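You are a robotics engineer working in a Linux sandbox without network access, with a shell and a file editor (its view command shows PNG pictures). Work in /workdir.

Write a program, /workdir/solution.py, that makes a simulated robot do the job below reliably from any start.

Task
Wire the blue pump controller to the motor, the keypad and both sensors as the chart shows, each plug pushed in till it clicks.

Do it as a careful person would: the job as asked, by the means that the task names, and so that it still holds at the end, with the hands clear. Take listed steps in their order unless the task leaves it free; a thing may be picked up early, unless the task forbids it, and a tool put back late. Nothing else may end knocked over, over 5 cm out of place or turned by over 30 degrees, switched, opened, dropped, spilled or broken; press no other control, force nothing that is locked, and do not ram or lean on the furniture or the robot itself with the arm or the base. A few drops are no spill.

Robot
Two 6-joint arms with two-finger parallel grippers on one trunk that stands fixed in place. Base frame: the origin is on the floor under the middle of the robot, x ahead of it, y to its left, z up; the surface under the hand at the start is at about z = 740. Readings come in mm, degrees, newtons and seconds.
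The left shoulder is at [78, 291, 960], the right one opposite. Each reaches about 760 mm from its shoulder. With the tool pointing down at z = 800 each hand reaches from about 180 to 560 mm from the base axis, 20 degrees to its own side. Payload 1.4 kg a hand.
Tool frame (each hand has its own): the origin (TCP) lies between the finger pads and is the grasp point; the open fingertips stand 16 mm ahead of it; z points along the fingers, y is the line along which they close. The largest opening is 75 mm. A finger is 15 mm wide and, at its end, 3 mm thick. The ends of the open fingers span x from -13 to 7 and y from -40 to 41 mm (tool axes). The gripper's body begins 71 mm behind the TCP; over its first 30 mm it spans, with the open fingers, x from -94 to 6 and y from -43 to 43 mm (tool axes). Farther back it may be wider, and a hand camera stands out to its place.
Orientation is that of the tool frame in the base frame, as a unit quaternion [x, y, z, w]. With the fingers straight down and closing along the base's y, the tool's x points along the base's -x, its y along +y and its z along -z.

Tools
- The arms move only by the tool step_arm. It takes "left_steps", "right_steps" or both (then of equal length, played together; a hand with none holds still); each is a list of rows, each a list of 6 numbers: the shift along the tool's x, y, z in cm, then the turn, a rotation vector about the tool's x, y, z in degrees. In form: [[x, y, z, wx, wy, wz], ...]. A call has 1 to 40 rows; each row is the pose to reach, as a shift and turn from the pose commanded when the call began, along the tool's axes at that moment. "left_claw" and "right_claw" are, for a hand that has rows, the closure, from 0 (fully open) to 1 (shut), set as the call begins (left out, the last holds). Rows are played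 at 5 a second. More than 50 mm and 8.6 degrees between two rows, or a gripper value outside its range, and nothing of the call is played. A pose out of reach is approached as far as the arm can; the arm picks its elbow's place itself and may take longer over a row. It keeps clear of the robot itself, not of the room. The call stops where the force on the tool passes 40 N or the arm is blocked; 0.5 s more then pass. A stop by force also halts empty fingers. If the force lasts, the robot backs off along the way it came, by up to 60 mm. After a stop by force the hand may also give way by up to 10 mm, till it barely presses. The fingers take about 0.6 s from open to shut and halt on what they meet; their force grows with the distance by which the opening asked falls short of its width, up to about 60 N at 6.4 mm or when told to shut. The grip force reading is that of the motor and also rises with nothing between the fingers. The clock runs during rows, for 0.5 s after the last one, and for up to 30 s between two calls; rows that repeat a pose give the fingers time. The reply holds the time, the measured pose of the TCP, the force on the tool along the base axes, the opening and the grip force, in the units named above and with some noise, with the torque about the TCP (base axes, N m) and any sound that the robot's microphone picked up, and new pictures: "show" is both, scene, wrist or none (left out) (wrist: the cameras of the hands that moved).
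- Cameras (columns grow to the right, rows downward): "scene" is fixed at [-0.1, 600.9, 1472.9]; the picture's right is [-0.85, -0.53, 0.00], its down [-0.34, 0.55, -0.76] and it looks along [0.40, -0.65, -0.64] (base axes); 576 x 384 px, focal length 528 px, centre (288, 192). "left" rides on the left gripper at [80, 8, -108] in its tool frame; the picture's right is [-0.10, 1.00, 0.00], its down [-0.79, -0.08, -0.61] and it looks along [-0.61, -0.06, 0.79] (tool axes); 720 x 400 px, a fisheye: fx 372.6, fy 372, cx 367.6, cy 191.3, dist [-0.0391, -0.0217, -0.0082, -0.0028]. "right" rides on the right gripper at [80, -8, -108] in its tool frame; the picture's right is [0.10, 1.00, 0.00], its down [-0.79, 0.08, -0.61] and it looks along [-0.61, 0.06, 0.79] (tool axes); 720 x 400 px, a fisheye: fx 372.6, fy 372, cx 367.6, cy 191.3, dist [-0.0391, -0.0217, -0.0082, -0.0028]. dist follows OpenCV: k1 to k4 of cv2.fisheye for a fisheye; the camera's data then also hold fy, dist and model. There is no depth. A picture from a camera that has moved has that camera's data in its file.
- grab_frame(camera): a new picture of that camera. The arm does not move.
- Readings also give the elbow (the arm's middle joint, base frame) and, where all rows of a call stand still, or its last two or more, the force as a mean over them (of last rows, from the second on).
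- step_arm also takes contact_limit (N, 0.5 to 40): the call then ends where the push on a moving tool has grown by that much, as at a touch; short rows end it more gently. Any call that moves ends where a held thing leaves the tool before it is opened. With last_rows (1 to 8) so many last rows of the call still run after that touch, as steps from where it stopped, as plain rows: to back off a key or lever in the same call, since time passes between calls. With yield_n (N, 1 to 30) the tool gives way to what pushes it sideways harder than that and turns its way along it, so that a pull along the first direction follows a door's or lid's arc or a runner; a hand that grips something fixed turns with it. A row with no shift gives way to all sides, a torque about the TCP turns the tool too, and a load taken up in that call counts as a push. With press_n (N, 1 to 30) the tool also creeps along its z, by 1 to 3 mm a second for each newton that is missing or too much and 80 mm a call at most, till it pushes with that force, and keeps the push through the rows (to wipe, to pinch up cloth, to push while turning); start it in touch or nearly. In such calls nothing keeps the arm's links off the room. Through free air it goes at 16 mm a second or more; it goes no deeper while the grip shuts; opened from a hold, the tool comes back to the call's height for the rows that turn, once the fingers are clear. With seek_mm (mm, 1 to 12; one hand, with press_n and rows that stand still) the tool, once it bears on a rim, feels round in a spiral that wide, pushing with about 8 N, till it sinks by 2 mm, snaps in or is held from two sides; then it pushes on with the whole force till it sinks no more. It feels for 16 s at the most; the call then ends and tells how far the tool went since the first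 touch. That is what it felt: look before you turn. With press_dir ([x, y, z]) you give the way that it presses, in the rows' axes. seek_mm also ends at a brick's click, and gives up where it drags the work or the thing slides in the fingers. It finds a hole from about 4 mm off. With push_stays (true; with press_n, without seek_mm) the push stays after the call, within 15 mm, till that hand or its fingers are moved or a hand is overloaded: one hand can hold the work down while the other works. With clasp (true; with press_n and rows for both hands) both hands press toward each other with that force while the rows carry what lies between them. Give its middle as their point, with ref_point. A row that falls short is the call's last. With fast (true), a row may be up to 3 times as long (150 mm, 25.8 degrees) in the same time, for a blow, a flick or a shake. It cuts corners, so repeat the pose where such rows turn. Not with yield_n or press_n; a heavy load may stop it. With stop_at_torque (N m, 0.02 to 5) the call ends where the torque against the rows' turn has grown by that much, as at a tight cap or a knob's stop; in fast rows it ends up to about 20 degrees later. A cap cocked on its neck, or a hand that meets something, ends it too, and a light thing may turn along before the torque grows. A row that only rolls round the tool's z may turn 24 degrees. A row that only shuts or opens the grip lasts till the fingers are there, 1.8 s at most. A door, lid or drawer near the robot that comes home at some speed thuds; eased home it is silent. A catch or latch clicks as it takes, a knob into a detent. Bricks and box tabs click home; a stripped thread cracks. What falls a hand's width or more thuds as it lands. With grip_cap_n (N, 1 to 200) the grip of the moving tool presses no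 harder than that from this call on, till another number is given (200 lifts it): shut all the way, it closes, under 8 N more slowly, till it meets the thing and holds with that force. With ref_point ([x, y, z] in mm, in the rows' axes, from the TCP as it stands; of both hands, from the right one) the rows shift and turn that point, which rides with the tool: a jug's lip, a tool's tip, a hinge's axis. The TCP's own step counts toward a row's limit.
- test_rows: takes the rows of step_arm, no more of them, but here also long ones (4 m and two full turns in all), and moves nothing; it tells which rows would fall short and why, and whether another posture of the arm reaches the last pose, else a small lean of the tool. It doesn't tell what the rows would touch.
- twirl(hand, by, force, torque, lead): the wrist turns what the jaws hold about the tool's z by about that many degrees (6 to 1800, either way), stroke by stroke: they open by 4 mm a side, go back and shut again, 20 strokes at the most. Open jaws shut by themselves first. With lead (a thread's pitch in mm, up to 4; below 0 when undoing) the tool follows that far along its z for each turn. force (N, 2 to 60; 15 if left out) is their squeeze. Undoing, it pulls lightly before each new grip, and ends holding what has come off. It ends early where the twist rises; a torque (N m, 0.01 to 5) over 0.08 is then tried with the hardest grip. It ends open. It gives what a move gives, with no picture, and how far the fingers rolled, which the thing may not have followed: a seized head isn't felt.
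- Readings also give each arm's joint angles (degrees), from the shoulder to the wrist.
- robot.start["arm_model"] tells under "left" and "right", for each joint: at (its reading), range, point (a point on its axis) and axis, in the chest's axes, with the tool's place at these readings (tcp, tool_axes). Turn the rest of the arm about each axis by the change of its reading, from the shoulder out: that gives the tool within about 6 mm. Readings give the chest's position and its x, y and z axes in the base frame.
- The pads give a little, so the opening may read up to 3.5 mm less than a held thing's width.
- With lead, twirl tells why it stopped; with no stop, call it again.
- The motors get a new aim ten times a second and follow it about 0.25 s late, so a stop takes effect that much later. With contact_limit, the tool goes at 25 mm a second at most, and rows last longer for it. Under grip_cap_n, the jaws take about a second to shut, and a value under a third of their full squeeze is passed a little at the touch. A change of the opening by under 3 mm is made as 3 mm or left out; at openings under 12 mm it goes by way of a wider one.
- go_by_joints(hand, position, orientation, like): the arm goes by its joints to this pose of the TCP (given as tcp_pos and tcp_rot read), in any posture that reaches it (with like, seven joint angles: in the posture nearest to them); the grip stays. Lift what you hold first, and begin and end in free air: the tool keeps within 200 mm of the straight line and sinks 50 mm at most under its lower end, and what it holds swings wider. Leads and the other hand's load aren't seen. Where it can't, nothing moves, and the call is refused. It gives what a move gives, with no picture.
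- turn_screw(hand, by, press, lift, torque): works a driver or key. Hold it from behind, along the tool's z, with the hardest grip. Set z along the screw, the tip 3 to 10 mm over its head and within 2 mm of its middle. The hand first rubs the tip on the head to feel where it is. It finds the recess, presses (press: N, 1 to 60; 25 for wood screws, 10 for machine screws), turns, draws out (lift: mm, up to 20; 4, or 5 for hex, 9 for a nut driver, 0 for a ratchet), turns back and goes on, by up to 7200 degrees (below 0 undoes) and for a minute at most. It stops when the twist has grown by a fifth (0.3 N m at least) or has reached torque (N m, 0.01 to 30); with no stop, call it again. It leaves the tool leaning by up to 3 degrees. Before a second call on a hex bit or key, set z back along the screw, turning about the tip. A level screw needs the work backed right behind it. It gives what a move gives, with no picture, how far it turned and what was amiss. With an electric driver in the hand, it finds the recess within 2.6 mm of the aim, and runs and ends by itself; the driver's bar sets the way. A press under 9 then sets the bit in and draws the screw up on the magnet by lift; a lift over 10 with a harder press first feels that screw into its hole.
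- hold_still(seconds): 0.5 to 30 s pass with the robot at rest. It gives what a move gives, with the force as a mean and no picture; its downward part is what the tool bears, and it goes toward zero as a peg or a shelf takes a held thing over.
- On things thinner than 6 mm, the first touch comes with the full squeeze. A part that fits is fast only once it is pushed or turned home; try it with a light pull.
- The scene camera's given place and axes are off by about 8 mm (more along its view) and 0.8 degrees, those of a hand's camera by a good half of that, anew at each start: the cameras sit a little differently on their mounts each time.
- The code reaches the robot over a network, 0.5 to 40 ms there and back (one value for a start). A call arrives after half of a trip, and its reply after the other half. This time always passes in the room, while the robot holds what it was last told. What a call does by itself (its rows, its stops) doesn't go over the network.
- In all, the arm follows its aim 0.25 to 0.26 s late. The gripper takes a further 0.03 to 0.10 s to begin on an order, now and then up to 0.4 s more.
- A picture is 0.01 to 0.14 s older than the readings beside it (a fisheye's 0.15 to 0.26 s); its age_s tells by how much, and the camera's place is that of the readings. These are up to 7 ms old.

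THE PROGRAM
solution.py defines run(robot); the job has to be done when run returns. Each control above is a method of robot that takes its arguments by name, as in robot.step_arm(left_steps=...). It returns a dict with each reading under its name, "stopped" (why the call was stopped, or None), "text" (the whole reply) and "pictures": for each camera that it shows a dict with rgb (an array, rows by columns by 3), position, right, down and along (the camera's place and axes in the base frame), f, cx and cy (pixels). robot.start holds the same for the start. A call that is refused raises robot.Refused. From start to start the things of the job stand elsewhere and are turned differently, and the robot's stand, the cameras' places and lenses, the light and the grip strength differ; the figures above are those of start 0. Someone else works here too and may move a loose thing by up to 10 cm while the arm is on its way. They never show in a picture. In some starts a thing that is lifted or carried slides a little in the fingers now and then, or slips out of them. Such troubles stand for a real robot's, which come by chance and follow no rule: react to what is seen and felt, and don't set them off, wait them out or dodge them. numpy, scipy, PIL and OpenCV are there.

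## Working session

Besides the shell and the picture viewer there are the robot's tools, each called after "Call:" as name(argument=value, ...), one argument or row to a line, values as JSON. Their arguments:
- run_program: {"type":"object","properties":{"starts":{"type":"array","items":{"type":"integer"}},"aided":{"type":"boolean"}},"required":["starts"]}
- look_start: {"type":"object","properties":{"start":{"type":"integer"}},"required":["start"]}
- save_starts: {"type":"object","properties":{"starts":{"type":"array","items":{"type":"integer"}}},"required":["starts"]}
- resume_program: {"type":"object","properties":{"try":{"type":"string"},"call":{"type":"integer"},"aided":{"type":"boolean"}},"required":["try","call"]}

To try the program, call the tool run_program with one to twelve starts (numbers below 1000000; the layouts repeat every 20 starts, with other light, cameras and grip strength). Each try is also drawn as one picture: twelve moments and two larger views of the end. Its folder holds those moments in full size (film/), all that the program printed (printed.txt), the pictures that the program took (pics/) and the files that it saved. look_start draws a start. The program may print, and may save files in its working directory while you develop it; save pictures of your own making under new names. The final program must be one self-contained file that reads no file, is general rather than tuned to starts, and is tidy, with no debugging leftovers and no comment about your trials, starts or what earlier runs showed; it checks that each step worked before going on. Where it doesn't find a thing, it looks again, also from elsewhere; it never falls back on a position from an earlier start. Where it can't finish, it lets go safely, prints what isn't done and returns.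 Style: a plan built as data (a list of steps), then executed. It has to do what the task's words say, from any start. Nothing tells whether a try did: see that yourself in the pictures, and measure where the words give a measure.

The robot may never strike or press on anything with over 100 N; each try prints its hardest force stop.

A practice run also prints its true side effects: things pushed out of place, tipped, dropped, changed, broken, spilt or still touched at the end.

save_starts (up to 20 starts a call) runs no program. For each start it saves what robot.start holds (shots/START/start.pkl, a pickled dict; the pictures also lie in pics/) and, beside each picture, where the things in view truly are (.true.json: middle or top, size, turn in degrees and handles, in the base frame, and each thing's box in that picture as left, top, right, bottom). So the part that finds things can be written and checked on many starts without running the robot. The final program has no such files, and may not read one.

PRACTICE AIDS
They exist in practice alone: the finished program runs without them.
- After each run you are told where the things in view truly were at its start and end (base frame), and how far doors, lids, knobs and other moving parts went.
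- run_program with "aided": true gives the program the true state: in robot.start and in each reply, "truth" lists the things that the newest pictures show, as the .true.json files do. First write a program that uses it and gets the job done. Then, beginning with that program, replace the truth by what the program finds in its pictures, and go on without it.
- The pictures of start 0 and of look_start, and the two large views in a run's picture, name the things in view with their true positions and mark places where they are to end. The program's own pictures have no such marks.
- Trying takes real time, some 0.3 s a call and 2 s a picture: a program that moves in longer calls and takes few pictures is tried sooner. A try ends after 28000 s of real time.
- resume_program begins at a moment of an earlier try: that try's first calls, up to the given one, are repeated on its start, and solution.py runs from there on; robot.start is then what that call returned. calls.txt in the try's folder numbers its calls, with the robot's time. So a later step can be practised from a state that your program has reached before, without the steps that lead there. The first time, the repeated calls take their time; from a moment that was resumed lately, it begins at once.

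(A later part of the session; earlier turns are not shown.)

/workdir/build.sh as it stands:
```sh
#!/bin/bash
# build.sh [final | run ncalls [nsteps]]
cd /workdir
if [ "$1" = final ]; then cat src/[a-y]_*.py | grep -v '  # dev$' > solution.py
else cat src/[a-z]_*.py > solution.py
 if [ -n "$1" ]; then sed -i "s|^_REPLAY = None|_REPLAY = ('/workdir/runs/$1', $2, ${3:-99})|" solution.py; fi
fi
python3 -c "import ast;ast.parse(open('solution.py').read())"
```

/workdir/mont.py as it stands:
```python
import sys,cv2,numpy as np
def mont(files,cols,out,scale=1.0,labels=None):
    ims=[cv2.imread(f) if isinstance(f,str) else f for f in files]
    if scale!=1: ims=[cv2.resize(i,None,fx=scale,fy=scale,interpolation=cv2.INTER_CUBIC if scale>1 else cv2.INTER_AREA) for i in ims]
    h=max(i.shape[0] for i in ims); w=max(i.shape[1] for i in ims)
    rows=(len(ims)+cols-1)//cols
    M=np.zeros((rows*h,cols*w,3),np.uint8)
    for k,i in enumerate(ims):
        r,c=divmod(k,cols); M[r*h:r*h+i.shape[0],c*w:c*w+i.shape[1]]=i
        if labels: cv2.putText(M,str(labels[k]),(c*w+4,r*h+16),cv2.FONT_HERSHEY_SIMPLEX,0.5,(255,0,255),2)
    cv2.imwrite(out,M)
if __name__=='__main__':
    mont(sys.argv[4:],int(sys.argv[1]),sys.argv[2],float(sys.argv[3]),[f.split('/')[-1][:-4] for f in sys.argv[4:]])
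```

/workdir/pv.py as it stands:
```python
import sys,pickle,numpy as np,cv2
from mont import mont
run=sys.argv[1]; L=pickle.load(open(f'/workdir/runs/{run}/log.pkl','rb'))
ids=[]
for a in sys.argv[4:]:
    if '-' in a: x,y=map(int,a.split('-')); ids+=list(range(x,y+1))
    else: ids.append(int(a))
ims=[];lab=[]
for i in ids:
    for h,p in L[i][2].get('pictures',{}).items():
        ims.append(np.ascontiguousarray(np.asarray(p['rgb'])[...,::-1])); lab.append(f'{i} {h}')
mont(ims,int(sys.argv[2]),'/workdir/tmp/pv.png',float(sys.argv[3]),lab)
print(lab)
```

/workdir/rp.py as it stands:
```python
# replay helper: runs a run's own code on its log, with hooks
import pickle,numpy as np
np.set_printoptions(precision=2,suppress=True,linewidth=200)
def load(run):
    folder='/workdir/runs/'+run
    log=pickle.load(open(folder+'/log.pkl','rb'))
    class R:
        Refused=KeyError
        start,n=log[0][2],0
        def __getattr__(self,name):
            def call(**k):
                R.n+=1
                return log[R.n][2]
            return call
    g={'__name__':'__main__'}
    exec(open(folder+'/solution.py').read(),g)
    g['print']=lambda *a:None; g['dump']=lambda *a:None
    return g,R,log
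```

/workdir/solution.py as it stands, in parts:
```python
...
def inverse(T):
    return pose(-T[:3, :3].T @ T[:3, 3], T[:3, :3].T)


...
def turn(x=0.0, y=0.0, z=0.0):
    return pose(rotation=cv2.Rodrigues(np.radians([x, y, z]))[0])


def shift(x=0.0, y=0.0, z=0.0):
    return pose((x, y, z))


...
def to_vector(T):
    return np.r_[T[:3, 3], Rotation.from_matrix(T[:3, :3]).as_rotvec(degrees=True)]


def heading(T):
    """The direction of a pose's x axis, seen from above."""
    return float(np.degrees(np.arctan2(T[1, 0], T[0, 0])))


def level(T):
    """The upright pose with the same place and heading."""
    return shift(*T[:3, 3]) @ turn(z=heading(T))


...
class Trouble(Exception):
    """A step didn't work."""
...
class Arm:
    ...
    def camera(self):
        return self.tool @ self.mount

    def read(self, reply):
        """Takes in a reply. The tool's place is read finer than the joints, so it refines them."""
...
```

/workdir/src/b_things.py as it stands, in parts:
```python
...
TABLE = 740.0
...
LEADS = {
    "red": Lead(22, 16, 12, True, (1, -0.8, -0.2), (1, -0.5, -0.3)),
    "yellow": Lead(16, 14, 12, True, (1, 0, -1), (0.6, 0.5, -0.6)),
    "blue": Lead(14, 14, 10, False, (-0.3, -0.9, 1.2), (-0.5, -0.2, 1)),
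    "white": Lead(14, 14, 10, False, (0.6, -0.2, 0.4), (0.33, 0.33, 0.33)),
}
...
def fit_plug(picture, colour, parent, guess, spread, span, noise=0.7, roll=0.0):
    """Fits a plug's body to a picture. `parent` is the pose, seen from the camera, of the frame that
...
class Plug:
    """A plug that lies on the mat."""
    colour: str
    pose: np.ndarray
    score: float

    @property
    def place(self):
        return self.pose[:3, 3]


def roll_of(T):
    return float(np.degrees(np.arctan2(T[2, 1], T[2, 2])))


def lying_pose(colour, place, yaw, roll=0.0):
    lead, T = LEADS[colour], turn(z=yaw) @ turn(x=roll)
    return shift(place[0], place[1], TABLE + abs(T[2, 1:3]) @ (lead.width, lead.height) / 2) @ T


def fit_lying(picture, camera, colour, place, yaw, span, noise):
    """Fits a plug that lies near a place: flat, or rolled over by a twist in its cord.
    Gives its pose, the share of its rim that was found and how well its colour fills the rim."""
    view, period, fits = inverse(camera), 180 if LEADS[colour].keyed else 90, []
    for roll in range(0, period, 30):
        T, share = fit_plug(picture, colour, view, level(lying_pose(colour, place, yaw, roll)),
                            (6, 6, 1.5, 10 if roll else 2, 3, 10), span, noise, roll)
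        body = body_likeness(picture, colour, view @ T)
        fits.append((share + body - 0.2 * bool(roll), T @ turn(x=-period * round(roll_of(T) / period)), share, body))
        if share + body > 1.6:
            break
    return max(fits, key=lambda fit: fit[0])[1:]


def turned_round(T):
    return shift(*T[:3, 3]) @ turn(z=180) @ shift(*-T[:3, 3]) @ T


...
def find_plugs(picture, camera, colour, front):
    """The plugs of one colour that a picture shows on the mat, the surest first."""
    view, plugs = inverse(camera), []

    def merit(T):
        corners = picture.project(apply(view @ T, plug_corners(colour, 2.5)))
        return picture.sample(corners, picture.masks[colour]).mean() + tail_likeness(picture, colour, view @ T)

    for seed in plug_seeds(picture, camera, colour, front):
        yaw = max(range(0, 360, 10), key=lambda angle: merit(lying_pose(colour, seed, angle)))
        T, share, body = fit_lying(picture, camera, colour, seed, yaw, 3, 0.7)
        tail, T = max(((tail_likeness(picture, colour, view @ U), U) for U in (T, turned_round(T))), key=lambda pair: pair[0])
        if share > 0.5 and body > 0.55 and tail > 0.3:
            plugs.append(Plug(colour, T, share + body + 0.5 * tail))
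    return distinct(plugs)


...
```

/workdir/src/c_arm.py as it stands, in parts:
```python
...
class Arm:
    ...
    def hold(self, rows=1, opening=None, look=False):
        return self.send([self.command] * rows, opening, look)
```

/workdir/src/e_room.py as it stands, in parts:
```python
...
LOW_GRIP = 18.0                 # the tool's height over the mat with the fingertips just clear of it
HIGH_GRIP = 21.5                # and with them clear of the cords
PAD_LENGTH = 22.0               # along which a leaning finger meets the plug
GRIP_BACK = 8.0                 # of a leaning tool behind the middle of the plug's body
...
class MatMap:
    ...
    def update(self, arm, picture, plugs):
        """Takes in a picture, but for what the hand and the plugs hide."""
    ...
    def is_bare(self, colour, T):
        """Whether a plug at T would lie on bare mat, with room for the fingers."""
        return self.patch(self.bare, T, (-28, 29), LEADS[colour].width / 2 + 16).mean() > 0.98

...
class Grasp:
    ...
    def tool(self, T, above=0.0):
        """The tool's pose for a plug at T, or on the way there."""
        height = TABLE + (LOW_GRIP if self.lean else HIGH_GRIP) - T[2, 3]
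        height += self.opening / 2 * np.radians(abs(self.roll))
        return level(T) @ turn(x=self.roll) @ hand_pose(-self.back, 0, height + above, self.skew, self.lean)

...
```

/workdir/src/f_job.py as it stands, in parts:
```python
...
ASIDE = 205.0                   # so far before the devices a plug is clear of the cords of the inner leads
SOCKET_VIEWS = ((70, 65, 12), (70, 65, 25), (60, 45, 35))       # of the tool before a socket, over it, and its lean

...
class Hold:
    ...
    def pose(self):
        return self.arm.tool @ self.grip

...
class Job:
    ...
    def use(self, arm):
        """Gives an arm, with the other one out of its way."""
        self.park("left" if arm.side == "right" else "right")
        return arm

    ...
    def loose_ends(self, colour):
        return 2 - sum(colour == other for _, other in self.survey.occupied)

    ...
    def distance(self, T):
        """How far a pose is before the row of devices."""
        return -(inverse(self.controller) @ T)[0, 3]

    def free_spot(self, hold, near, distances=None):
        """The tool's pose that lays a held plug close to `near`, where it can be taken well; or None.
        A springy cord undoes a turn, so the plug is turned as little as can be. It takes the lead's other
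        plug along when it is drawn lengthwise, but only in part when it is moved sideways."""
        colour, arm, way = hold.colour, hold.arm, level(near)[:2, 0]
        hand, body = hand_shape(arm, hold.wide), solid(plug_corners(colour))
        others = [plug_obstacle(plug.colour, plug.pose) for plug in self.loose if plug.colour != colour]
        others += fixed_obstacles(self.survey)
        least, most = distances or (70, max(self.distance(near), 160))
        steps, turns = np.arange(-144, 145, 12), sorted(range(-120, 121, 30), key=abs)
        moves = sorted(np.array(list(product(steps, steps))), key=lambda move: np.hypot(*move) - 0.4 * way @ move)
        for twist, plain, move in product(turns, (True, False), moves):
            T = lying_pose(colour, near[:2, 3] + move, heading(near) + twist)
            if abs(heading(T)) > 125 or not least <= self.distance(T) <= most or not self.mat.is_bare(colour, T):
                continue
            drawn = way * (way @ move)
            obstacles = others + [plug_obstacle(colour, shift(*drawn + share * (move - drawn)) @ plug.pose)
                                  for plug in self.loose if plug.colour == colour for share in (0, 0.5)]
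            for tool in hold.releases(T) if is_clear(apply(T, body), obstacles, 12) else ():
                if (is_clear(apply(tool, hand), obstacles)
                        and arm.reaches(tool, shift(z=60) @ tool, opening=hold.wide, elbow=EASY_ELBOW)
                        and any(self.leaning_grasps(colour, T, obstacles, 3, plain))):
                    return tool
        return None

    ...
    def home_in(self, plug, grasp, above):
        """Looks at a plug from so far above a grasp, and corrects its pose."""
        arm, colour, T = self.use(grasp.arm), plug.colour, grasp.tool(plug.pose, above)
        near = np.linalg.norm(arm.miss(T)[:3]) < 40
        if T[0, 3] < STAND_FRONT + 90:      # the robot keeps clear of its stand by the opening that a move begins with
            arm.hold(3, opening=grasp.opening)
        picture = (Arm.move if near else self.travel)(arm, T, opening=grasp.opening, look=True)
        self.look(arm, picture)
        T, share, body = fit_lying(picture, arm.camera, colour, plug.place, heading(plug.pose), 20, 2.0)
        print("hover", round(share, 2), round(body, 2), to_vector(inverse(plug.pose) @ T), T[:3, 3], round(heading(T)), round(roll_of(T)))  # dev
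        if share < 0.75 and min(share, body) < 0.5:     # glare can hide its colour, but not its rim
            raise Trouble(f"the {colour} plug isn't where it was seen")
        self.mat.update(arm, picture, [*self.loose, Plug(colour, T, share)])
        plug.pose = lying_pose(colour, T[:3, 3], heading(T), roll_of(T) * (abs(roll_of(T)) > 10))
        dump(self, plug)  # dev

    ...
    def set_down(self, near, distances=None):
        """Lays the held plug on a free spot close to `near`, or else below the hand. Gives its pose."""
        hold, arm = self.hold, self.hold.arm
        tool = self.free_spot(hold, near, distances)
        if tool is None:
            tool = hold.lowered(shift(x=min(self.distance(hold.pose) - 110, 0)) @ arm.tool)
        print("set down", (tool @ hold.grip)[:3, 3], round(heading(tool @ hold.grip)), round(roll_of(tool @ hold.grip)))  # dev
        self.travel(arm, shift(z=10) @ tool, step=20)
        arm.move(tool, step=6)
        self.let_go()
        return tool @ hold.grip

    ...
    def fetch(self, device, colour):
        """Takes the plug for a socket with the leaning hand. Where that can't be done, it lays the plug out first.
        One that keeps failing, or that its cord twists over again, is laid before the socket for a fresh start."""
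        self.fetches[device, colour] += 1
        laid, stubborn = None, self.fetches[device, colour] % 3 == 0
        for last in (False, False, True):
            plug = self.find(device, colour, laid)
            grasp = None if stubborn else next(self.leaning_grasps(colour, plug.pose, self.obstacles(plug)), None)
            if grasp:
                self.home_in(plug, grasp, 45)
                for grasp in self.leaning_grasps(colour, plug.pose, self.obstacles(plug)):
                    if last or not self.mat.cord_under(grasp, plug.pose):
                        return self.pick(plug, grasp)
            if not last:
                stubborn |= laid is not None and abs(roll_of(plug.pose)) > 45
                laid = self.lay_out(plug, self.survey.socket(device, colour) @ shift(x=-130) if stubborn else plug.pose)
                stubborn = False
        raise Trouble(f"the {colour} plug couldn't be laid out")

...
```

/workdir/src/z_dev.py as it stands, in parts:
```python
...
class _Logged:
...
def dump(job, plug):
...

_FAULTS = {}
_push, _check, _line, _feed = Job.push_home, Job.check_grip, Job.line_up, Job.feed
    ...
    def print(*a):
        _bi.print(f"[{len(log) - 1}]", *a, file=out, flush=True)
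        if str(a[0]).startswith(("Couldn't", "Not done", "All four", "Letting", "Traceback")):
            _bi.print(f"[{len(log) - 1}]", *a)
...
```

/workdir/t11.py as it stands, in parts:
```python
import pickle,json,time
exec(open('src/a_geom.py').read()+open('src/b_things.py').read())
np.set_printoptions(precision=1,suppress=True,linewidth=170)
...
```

```bash
cd /workdir; python3 - <<'E'
import re
p='src/b_things.py'; s=open(p).read()
s=s.replace('''    """A plug that lies on the mat."""
    colour: str
    pose: np.ndarray
    score: float
''','''    """A plug that lies on the mat, or on something that holds it up by `rise`."""
    colour: str
    pose: np.ndarray
    score: float
    eye: np.ndarray             # from where it was seen
    rise: float = 0.0
''')
s=s.replace('''def lying_pose(colour, place, yaw, roll=0.0):
    lead, T = LEADS[colour], turn(z=yaw) @ turn(x=roll)
    return shift(place[0], place[1], TABLE + abs(T[2, 1:3]) @ (lead.width, lead.height) / 2) @ T


def fit_lying(picture, camera, colour, place, yaw, span, noise):
''','''def lying_pose(colour, place, yaw, roll=0.0, rise=0.0):
    lead, T = LEADS[colour], turn(z=yaw) @ turn(x=roll)
    return shift(place[0], place[1], TABLE + rise + abs(T[2, 1:3]) @ (lead.width, lead.height) / 2) @ T


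def fit_lying(picture, camera, colour, place, yaw, span, noise, rise=0.0):
''')
s=s.replace('''        T, share = fit_plug(picture, colour, view, level(lying_pose(colour, place, yaw, roll)),
                            (6, 6, 1.5, 10 if roll else 2, 3, 10), span, noise, roll)
''','''        spread = (6, 6, 4, 10, 12, 10) if rise else (6, 6, 1.5, 10 if roll else 2, 3, 10)
        T, share = fit_plug(picture, colour, view, level(lying_pose(colour, place, yaw, roll, rise)), spread, span, noise, roll)
''')
s=s.replace('''def turned_round(T):
''','''def refit(picture, camera, plug):
    """Fits a plug anew to a picture from close by. It may lie higher than it seemed, on a cord or on another plug.
    Gives whether it was found."""
    sight, fits = (plug.eye - plug.place) / (plug.eye - plug.place)[2], []
    for rise in dict.fromkeys((plug.rise, 0, 10, 20, 30, 40)):
        place = plug.place + sight * (rise - plug.rise)
        T, share, body = fit_lying(picture, camera, plug.colour, place, heading(plug.pose), 20, 2.0, rise)
        print("hover", rise, round(share, 2), round(body, 2), to_vector(inverse(plug.pose) @ T), T[:3, 3], round(heading(T)), round(roll_of(T)))  # dev
        if share > 0.75 or min(share, body) > 0.5:      # glare can hide its colour, but not its rim
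            fits.append((share + body - 0.2 * bool(rise), rise, T))
        if share > 0.75:
            break
    if fits:
        _, rise, T = max(fits, key=lambda fit: fit[0])
        flat = lying_pose(plug.colour, T[:3, 3], heading(T), roll_of(T) * (abs(roll_of(T)) > 10))
        plug.eye, plug.rise = camera[:3, 3], max(T[2, 3] - flat[2, 3], 0) if rise else 0
        plug.pose = shift(z=plug.rise) @ flat
    return bool(fits)


def turned_round(T):
''')
s=s.replace('''plugs.append(Plug(colour, T, share + body + 0.5 * tail))''','''plugs.append(Plug(colour, T, share + body + 0.5 * tail, camera[:3, 3]))''')
open(p,'w').write(s)

p='src/f_job.py'; s=open(p).read()
old=s[s.index("        T, share, body = fit_lying(picture, arm.camera, colour, plug.place"):s.index("        dump(self, plug)  # dev")]
s=s.replace(old,'''        if not refit(picture, arm.camera, plug):
            raise Trouble(f"the {plug.colour} plug isn't where it was seen")
        self.mat.update(arm, picture, [*self.loose, plug])
''')
s=s.replace("arm, colour, T = self.use(grasp.arm), plug.colour, grasp.tool(plug.pose, above)","arm, T = self.use(grasp.arm), grasp.tool(plug.pose, above)")
s=s.replace("@ shift(x=-130) if stubborn","@ shift(x=-95) if stubborn")
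open(p,'w').write(s)

p='src/e_room.py'; s=open(p).read()
s=s.replace('''        height = TABLE + (LOW_GRIP if self.lean else HIGH_GRIP) - T[2, 3]
''','''        height = (LOW_GRIP if self.lean else HIGH_GRIP) - min(T[2, 3] - TABLE, DEEPEST)
''')
s=s.replace('''PAD_LENGTH = 22.0 ''','''DEEPEST = 13.0                  # a plug whose middle is higher than this lies on something
PAD_LENGTH = 22.0 ''')
open(p,'w').write(s)
E
./build.sh
cat > t47.py <<'E'
import sys,time,pickle
from rp import load
import numpy as np
run=sys.argv[1]; at=set(map(int,sys.argv[2:]))
g,R,log=load(run)
N={}
exec(open('/workdir/solution.py').read(),N); N['print']=print
class Stop(BaseException): pass
oldf=g['find_plugs']
def fp(picture,camera,colour,front):
    out=oldf(picture,camera,colour,front)
    for p in out: p.eye=camera[:3,3]
    return out
g['find_plugs']=fp
oldl=g['fit_lying']; cur=[None]
oldh=g['Job'].home_in
def hi(self,plug,grasp,above):
    cur[0]=plug
    try: return oldh(self,plug,grasp,above)
    finally: cur[0]=None
g['Job'].home_in=hi
def fl(picture,camera,colour,*a):
    if cur[0] is not None and R.n in at:
        at.discard(R.n); p=cur[0]
        q=N['Plug'](colour,p.pose.copy(),p.score,p.eye)
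        print('==',R.n,[(t['centre'],t['yaw'],t['tilt']) for t in log[R.n][2].get('truth',[]) if t['name']==colour+' plug'])
        t=time.time(); print(N['refit'](picture,camera,q),q.place,q.rise,time.time()-t)
        if not at: raise Stop
    return oldl(picture,camera,colour,*a)
g['fit_lying']=fl
try: g['_run'](R())
except Stop: pass
E
(timeout 550 python3 t47.py 037_start67 204 215 234 514 518 526 > tmp/a.txt 2>&1 &  timeout 550 python3 t47.py 037_start60 390 396 > tmp/b.txt 2>&1; wait); cat tmp/a.txt tmp/b.txt
```

```text
== 204 [([422.0, -182.0, 747.0], -83.0, 90), ([417.0, -184.0, 761.0], -65.0, 90)]
hover 0.0 0.55 0.51 [-1.22  1.12 -1.7  -4.16  3.41  1.18] [ 421.17 -179.54  747.54] 7 0
hover 10 0.55 0.54 [-6.94 -1.31  3.87 -2.19  8.63  3.91] [ 415.54 -182.96  752.67] 10 2
hover 20 0.44 0.49 [-22.15  -5.27  14.44  -2.78   3.97  -0.57] [ 400.46 -189.25  762.24] 6 1
hover 30 0.23 0.26 [-24.75  -1.78  25.75 -10.84  12.44  -1.18] [ 397.07 -186.87  773.64] 5 -7
hover 40 0.0 0.0 [-32.12  10.09  38.69  -3.87   2.59  -0.09] [ 387.98 -176.81  787.  ] 6 0
True [ 421.17 -179.54  747.  ] 0 0.961803674697876
== 215 [([422.0, -182.0, 747.0], -83.0, 90), ([417.0, -184.0, 761.0], -65.0, 90)]
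hover 0.0 0.57 0.73 [ 4.23  2.6  -4.41 -0.65  4.7   0.46] [ 425.18 -179.81  746.81] 28 1
hover 10 0.65 0.76 [-0.8   4.62  6.68 -2.8  19.62 -2.5 ] [ 419.35 -180.99  757.63] 25 -1
hover 20 0.67 0.75 [-7.4   6.29 15.1  -3.8   7.6  -3.23] [ 412.4  -183.06  765.67] 24 -2
hover 30 0.58 0.77 [-10.58   7.39  22.38  -6.95  16.97  -5.06] [ 408.79 -183.99  772.77] 22 -6
hover 40 0.41 0.74 [-17.53  10.38  34.32  -0.98  17.23  -8.26] [ 400.77 -185.26  784.35] 20 0
True [ 425.18 -179.81  747.  ] 0 0.6765625476837158
== 234 [([394.0, -139.0, 747.0], -73.0, 90), ([390.0, -143.0, 761.0], -60.0, 90)]
hover 0.0 0.62 0.68 [-2.19  2.03  1.73  0.22 -4.88  1.99] [ 396.3  -140.01  747.27] 33 1
hover 10 0.65 0.68 [-6.72  3.62 10.34 -3.96  9.37 -0.25] [ 392.17 -140.72  756.19] 31 -4
hover 20 0.59 0.67 [-13.78   5.78  19.1   -1.45   1.99  -1.38] [ 385.61 -142.22  765.45] 30 -1
hover 30 0.55 0.79 [-18.37   8.01  27.18   5.27   9.59  -3.09] [ 381.06 -142.42  773.86] 28 5
hover 40 0.39 0.78 [-27.4   11.03  41.27   2.84  13.73  -7.04] [ 372.72 -144.02  788.59] 24 2
True [ 396.3  -140.01  747.  ] 0 0.7680215835571289
== 390 [([258.0, -83.0, 747.0], 16.0, 90), ([523.0, -260.0, 784.0], -90.0, 93)]
hover 0.0 0.51 0.38 [ 2.   -2.57 -0.05  1.91  1.21 -0.06] [254.57 -84.83 747.16] 106 0
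hover 10 0.44 0.36 [-3.27 -2.86  3.77  2.96  4.72  0.69] [256.15 -89.9  750.93] 106 1
hover 20 0.14 0.4 [-4.6  -3.89 15.76  9.33 -6.28 -0.94] [257.13 -91.13 762.95] 104 7
hover 30 0.15 0.21 [ 6.27  7.34 37.25 34.67 -8.11  7.69] [242.7  -84.1  784.13] 111 32
hover 40 0.35 0.38 [ 4.26  7.39 41.32 -0.87 -9.33  7.38] [243.07 -86.13 788.17] 114 -4
False [252.64 -87.44 747.1 ] 0.0 0.6139786243438721
== 396 [([258.0, -83.0, 747.0], 16.0, 90), ([523.0, -260.0, 784.0], -90.0, 93)]
hover 0.0 0.48 0.39 [ 0.82 -2.71  0.32  3.02  0.68 -0.27] [254.68 -84.9  747.18] 106 0
hover 10 0.43 0.38 [-4.03 -3.06  5.56  3.25 -6.23  0.15] [256.09 -89.59 752.39] 106 0
hover 20 0.23 0.42 [-5.36 -4.14 15.83  5.98 -6.27 -2.33] [256.99 -90.82 762.69] 104 3
hover 30 0.0 0.0 [ 3.24  1.59 30.38  3.03  0.53  0.01] [248.44 -84.44 777.  ] 106 0
hover 40 0.38 0.39 [  4.27   5.43  42.26  -0.   -11.76   5.39] [243.89 -84.77 788.66] 112 -4
False [252.31 -86.42 746.71] 0.0 0.48818445205688477
```

```bash
cd /workdir; cat tmp/a.txt | tail -22; sed -n 505,524p runs/037_start60/out.txt | cut -c1-250; python3 pv.py 037_start60 2 1.0 386-390
```

```text
== 204 [([422.0, -182.0, 747.0], -83.0, 90), ([417.0, -184.0, 761.0], -65.0, 90)]
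hover 0.0 0.55 0.51 [-1.22  1.12 -1.7  -4.16  3.41  1.18] [ 421.17 -179.54  747.54] 7 0
hover 10 0.55 0.54 [-6.94 -1.31  3.87 -2.19  8.63  3.91] [ 415.54 -182.96  752.67] 10 2
hover 20 0.44 0.49 [-22.15  -5.27  14.44  -2.78   3.97  -0.57] [ 400.46 -189.25  762.24] 6 1
hover 30 0.23 0.26 [-24.75  -1.78  25.75 -10.84  12.44  -1.18] [ 397.07 -186.87  773.64] 5 -7
hover 40 0.0 0.0 [-32.12  10.09  38.69  -3.87   2.59  -0.09] [ 387.98 -176.81  787.  ] 6 0
True [ 421.17 -179.54  747.  ] 0 0.961803674697876
== 215 [([422.0, -182.0, 747.0], -83.0, 90), ([417.0, -184.0, 761.0], -65.0, 90)]
hover 0.0 0.57 0.73 [ 4.23  2.6  -4.41 -0.65  4.7   0.46] [ 425.18 -179.81  746.81] 28 1
hover 10 0.65 0.76 [-0.8   4.62  6.68 -2.8  19.62 -2.5 ] [ 419.35 -180.99  757.63] 25 -1
hover 20 0.67 0.75 [-7.4   6.29 15.1  -3.8   7.6  -3.23] [ 412.4  -183.06  765.67] 24 -2
hover 30 0.58 0.77 [-10.58   7.39  22.38  -6.95  16.97  -5.06] [ 408.79 -183.99  772.77] 22 -6
hover 40 0.41 0.74 [-17.53  10.38  34.32  -0.98  17.23  -8.26] [ 400.77 -185.26  784.35] 20 0
True [ 425.18 -179.81  747.  ] 0 0.6765625476837158
== 234 [([394.0, -139.0, 747.0], -73.0, 90), ([390.0, -143.0, 761.0], -60.0, 90)]
hover 0.0 0.62 0.68 [-2.19  2.03  1.73  0.22 -4.88  1.99] [ 396.3  -140.01  747.27] 33 1
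hover 10 0.65 0.68 [-6.72  3.62 10.34 -3.96  9.37 -0.25] [ 392.17 -140.72  756.19] 31 -4
hover 20 0.59 0.67 [-13.78   5.78  19.1   -1.45   1.99  -1.38] [ 385.61 -142.22  765.45] 30 -1
hover 30 0.55 0.79 [-18.37   8.01  27.18   5.27   9.59  -3.09] [ 381.06 -142.42  773.86] 28 5
hover 40 0.39 0.78 [-27.4   11.03  41.27   2.84  13.73  -7.04] [ 372.72 -144.02  788.59] 24 2
True [ 396.3  -140.01  747.  ] 0 0.7680215835571289
[381] stroke 22 (0, 0) [12.18  0.31  0.28] [-0.22 -0.76  0.02] None 21.2 ([525.0, 74.0, 784.0], -91.0, 92)
[384] look {'cont': 1.0, 'keyp': 1.0, 'moto': 0.75, 'pres': 0.97} [ 0.52  0.24 -0.76]
[384] check controller red 1.79 0.77
[384] STEP plug the white lead into the controller
[386] look {'cont': 0.99, 'flow': 1.0} [0.36 0.24 0.22]
[387] look {} [-0.18 -0.15 -0.08]
[387] seen [('white', array([253., -87.]), 106, -2, 2.37)]
[390] look {'cont': 0.85} [1.63 0.95 1.15]
[390] hover 0.51 0.38 [ 2.   -2.57 -0.05  1.91  1.22 -0.05] [254.57 -84.82 747.16] 106 0
[390] Couldn't plug the white lead into the controller: the white plug isn't where it was seen
[392] look {'cont': 0.99, 'flow': 1.0} [-2.01  1.18 -1.07]
[393] look {} [ 0.42 -0.69 -0.19]
[393] seen [('white', array([252., -86.]), 106, -3, 2.34)]
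[396] look {'cont': 0.86} [1.64 0.22 0.77]
[396] hover 0.48 0.39 [ 0.82 -2.71  0.32  3.02  0.68 -0.27] [254.68 -84.9  747.18] 106 0
[396] Couldn't plug the white lead into the controller: the white plug isn't where it was seen
[398] look {'cont': 0.99, 'flow': 1.0} [-1.78  1.05 -0.87]
[399] look {} [ 0.41 -0.54 -0.12]
[399] seen [('white', array([252., -86.]), 105, -3, 2.33)]
[401] look {} [ 0.3  -0.52 -0.08]
['386 right', '387 right', '390 right']
```

View /workdir/tmp/pv.png

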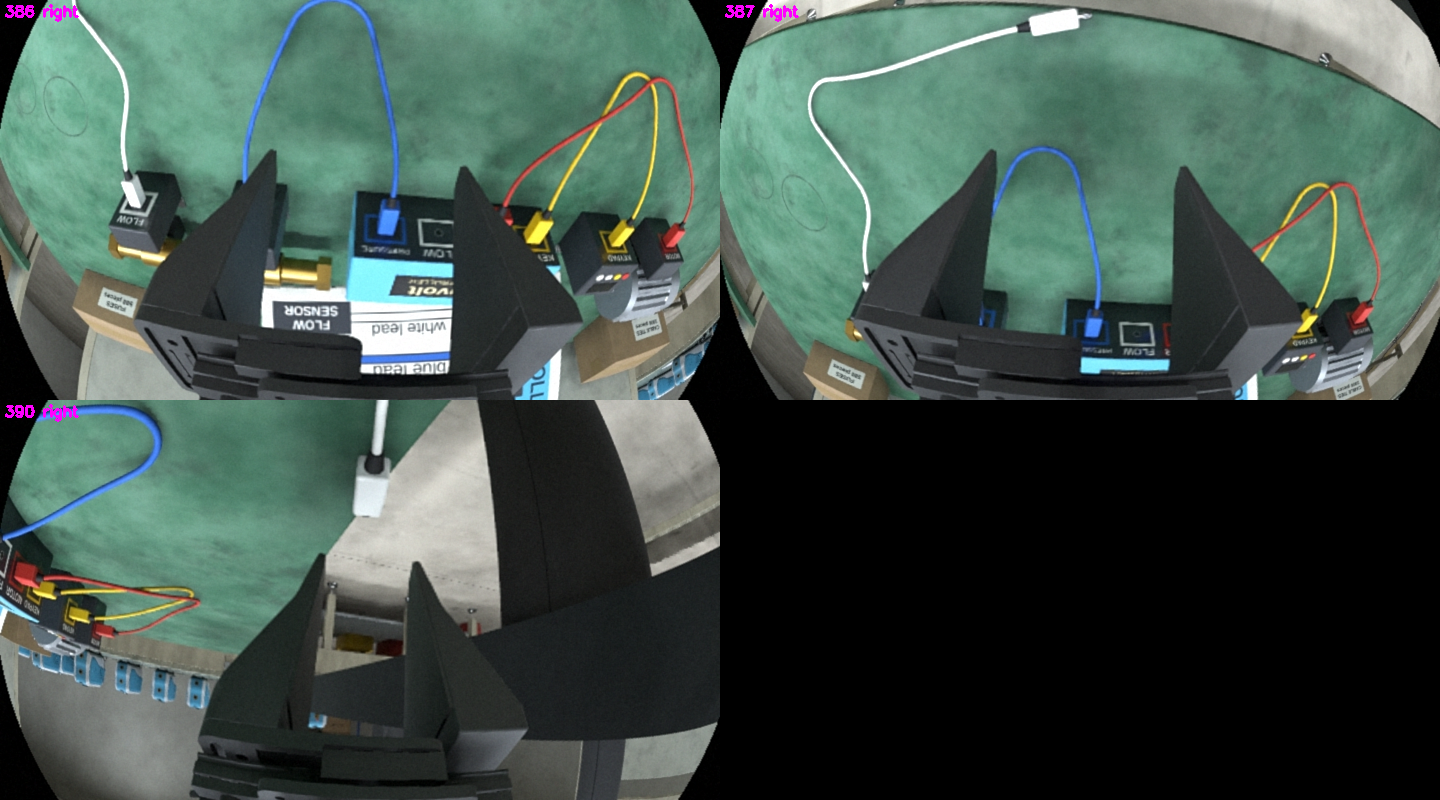

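```bash
cd /workdir; (timeout 1500 python3 t47.py 037_start67 514 518 526 > tmp/a.txt 2>&1 &) ; cat > t48.py <<'E'
import pickle,numpy as np,glob,sys,re
for f in sorted(sum((glob.glob(f'runs/{p}_*') for p in sys.argv[1:]),[])):
    try: txt=open(f+'/out.txt').read()
    except: continue
    m=re.findall(r"'controller': array\(\[ *([\d.]+), *([-\d.]+)",txt)
    front,mid=map(float,m[-1]); out=[]
    for c in ('white','red'):
        seq=[]; step=''
        for line in txt.splitlines():
            if 'STEP' in line: step=line
            if ' seen ' in line and ('blue lead' in step or 'yellow lead' in step or c+' lead into the controller' in step):
                for x,y,h in re.findall(r"\('%s', array\(\[ *([-\d.]+), *([-\d.]+)\]\), (-?\d+)"%c,line)[:1]:
                    d=round(front-float(x))
                    if not seq or abs(d-seq[-1][0])>8: seq.append((d,round(float(y)-mid)))
            if c+' lead into the controller' in step and 'pick' in line: break
        out.append(seq)
    print(f[5:],out)
E
python3 t48.py 033 034 036 037
```

```text
033_start29 [[(242, -65)], [(238, 80)]]
033_start47 [[(230, -127)], [(222, 76)]]
033_start50 [[(234, -35)], [(254, 105)]]
033_start63 [[(240, -93)], [(249, 3)]]
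034_start27 [[(231, -128)], [(224, 73)]]
034_start28 [[(225, -132), (178, -146), (94, -133)], [(237, 126), (223, 139)]]
034_start43 [[(239, -94)], [(247, -3)]]
034_start45 [[(230, 4)], [(230, 122)]]
034_start46 [[(236, -160)], [(210, 202)]]
034_start47 [[(231, -126)], [(222, 74)]]Traceback (most recent call last):
  File "/workdir/t48.py", line 6, in <module>
    front,mid=map(float,m[-1]); out=[]
                        ~^^^^
IndexError: list index out of range
```

```bash
cd /workdir; sed -i 's|    front,mid=map(float,m\[-1\]); out=\[\]|    if not m: continue\n    front,mid=map(float,m[-1]); out=[]|' t48.py; python3 t48.py 034 036 037
```

```text
034_start27 [[(231, -128)], [(224, 73)]]
034_start28 [[(225, -132), (178, -146), (94, -133)], [(237, 126), (223, 139)]]
034_start43 [[(239, -94)], [(247, -3)]]
034_start45 [[(230, 4)], [(230, 122)]]
034_start46 [[(236, -160)], [(210, 202)]]
034_start47 [[(231, -126)], [(222, 74)]]
034_start52 [[(207, -90)], [(112, 159), (270, 86)]]
034_start53 [[(246, -112)], [(227, 144), (252, 138)]]
034_start55 [[(232, -116)], [(235, 125)]]
034_start58 [[(230, -114)], [(206, 40)]]
034_start63 [[(241, -93)], [(247, -4)]]
036_start40 [[(236, -116)], [(222, 64)]]
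036_start42 [[(226, -21)], [(241, 118)]]
036_start44 [[(206, -106)], [(236, 169)]]
036_start49 [[(253, -91)], [(250, 48)]]
036_start52 [[(206, -86)], [(222, 209), (257, 201)]]
036_start54 [[(249, -8)], [(249, 75)]]
036_start56 [[(228, -135)], [(211, 97), (244, 92)]]
036_start57 [[(269, -88)], [(257, 101)]]
036_start59 [[(243, -108)], [(236, 144)]]
036_start61 [[(246, -1)], [(230, 159)]]
036_start70 [[(234, -34)], [(254, 107)]]
036_start72 [[(209, -86)], [(223, 209)]]
037_start60 [[(234, -117), (271, -123), (283, -126)], [(220, 66)]]
037_start62 [[(226, -25), (254, -72), (286, -82)], [(241, 118), (253, 108)]]
037_start64 [[(206, -105), (225, -114)], [(233, 176), (278, 175)]]
037_start65 [[(231, 4)], [(231, 125)]]
037_start66 [[(236, -159), (275, -160)], [(213, 194)]]
037_start67 [[(232, -127)], [(213, 249), (222, 246)]]
```

```bash
cd /workdir; grep -n "hover 0.48 1.0\|hover 0.66 0.68\|hover 0.72 0.82\|hover 0.74" -A2 runs/03[346]_*/out.txt | cut -c1-200; cat tmp/a.txt
```

```text
runs/033_start63/out.txt:208:[142] hover 0.74 0.61 [-0.16 -0.18  0.47  0.31  2.97  0.82] [424.12  62.07 747.47] -48 0
runs/033_start63/out.txt-209-[145] miss [ 0.77  1.74  1.63 -0.18 -0.39  0.04] [-1.1  0.1  2. ]
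runs/033_start63/out.txt-210-[147] grip 0.81 [ 2.35  0.11  3.57  0.08 -1.1  -0.23] 0.85 [ 3.79  0.03  3.21  0.11 -1.96 -0.16] 14.8 [-9.23 -0.13 11.63]
--
runs/034_start28/out.txt:254:[185] hover 0.66 0.68 [ 3.15 -0.13  0.04  0.36  4.2   0.58] [438.43  22.29 747.04] -82 0
runs/034_start28/out.txt-255-[187] miss [-0.57 -0.21  0.37 -0.01 -0.07  0.14] [-0.1 -0.3  0.8]
runs/034_start28/out.txt-256-[189] grip 0.9 [-0.87  0.12 -0.37  0.07 -0.39  0.04] 0.89 [-1.34  0.14 -0.2   0.06 -0.41  0.01] 15.1 [-5.88 -0.1  11.56]
--
runs/034_start52/out.txt:1128:[798] hover 0.48 1.0 [ -2.01   0.4   -2.28  -2.49 -15.33   0.54] [216.32 141.   746.58] -92 -1
runs/034_start52/out.txt-1129-[798] Couldn't see that the red plug is home in the controller: the red plug isn't where it was seen
runs/034_start52/out.txt-1130-[801] look {'cont': 1.0} [ 0.4   0.84 -0.49]
--
runs/036_start40/out.txt:26:[18] hover 0.72 0.82 [ 0.39 -0.02 -0.23  1.17  0.6   0.44] [462.71 -80.15 746.77] 95 1
runs/036_start40/out.txt-27-[19] miss [ 0.56 -0.64  0.37 -0.17  0.11  0.07] [-1.6 -0.7  0.8]
runs/036_start40/out.txt-28-[21] grip 0.51 [ 1.16 -0.02  0.7  -0.03  0.64  0.11] 0.53 [ 2.18  0.1   0.42 -0.04  0.8   0.15] 12.9 [-8.11  0.03 10.31]
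--
runs/036_start54/out.txt:96:[65] hover 0.74 0.84 [ 4.09  0.01  0.58  0.52  3.59 -4.18] [489.4   49.4  747.71] 86 1
runs/036_start54/out.txt-97-[65] pick blue [489.4  49.4 747. ] 86 right 34.0 35 8.0 0.0 0
runs/036_start54/out.txt-98-[66] look {} [-0.  0.  0.]
--
runs/036_start70/out.txt:269:[181] hover 0.74 0.7 [ 0.49  0.17  0.12  0.98 -0.18  0.3 ] [262.6  -93.97 747.12] 85 1
runs/036_start70/out.txt-270-[182] miss [ 0.19  0.45 -0.1  -0.14  0.1  -0.06] [ 0.1 -2.9  8.7]
runs/036_start70/out.txt-271-[184] grip 0.75 [ 0.37  0.16  0.57 -0.01  0.13  0.03] 0.79 [ 0.48  0.16  0.58 -0.    0.33  0.03] 12.9 [-8.1  -0.16 10.44]
```

```bash
cd /workdir; python3 - <<'E'
p='src/b_things.py'; s=open(p).read()
s=s.replace('''        if share > 0.75 or min(share, body) > 0.5:      # glare can hide its colour, but not its rim
''','''        if share + max(body, 0.1) > 0.85:       # glare can hide its colour, but not its rim
''')
open(p,'w').write(s)
p='src/f_job.py'; s=open(p).read()
s=s.replace('''SOCKET_VIEWS =''','''SWEEP = 275.0                   # a cord that gets farther out could sweep a plug that was put aside off the table
LOOP = 185.0                    # how far a loose lead's cord reaches behind its plugs
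SOCKET_VIEWS =''')
s=s.replace('''            if abs(heading(T)) > 125 or not least <= self.distance(T) <= most or not self.mat.is_bare(colour, T):
                continue
''','''            sweeps = self.loose_ends(colour) == 2 and self.distance(T @ shift(x=-LOOP)) > SWEEP
            if sweeps or abs(heading(T)) > 125 or not least <= self.distance(T) <= most or not self.mat.is_bare(colour, T):
                continue
''')
s=s.replace("min(self.distance(hold.pose) - 110, 0)","min(self.distance(hold.pose) - (SWEEP - LOOP), 0)")
s=s.replace("@ shift(x=-95) if stubborn","@ shift(x=LOOP - SWEEP) if stubborn")
open(p,'w').write(s)
E
./build.sh; sleep 240; cat tmp/a.txt; pgrep -f t47
```

```text
(no output)
```

```bash
cd /workdir; sed -i 's|^except Stop: pass|except Stop: pass\nprint("ended at",R.n,len(log))|; s|^def fl(picture,camera,colour,\*a):|def fl(picture,camera,colour,*a):\n    if cur[0] is not None: print(R.n,end=" ",flush=True)|' t47.py; time timeout 570 python3 t47.py 037_start67 514 518 526
```

```text
17 18 37 38 39 49 50 70 71 84 85 98 99 113 114 128 129 140 141 166 167 182 183 204 205 215 216 234 235 253 254 264 265 277 278 300 301 322 323 345 346 360 361 373 374 397 398 425 426 437 438 ended at 552 614
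real	2m29.486s
user	2m35.:00s
sys	0m3.515s
```

```bash
cd /workdir; ./build.sh; sed -i 's|^_FAULTS = {}|_FAULTS = {("blue","pressure sensor"):["slid","slid"],("yellow","keypad"):["slid","drop far"],("white","controller"):["drop far","drop far"],("red","controller"):["drop far","drop near"]}|' solution.py; grep -n "^_FAULTS" solution.py
```

```text
1775:_FAULTS = {("blue","pressure sensor"):["slid","slid"],("yellow","keypad"):["slid","drop far"],("white","controller"):["drop far","drop far"],("red","controller"):["drop far","drop near"]}
```

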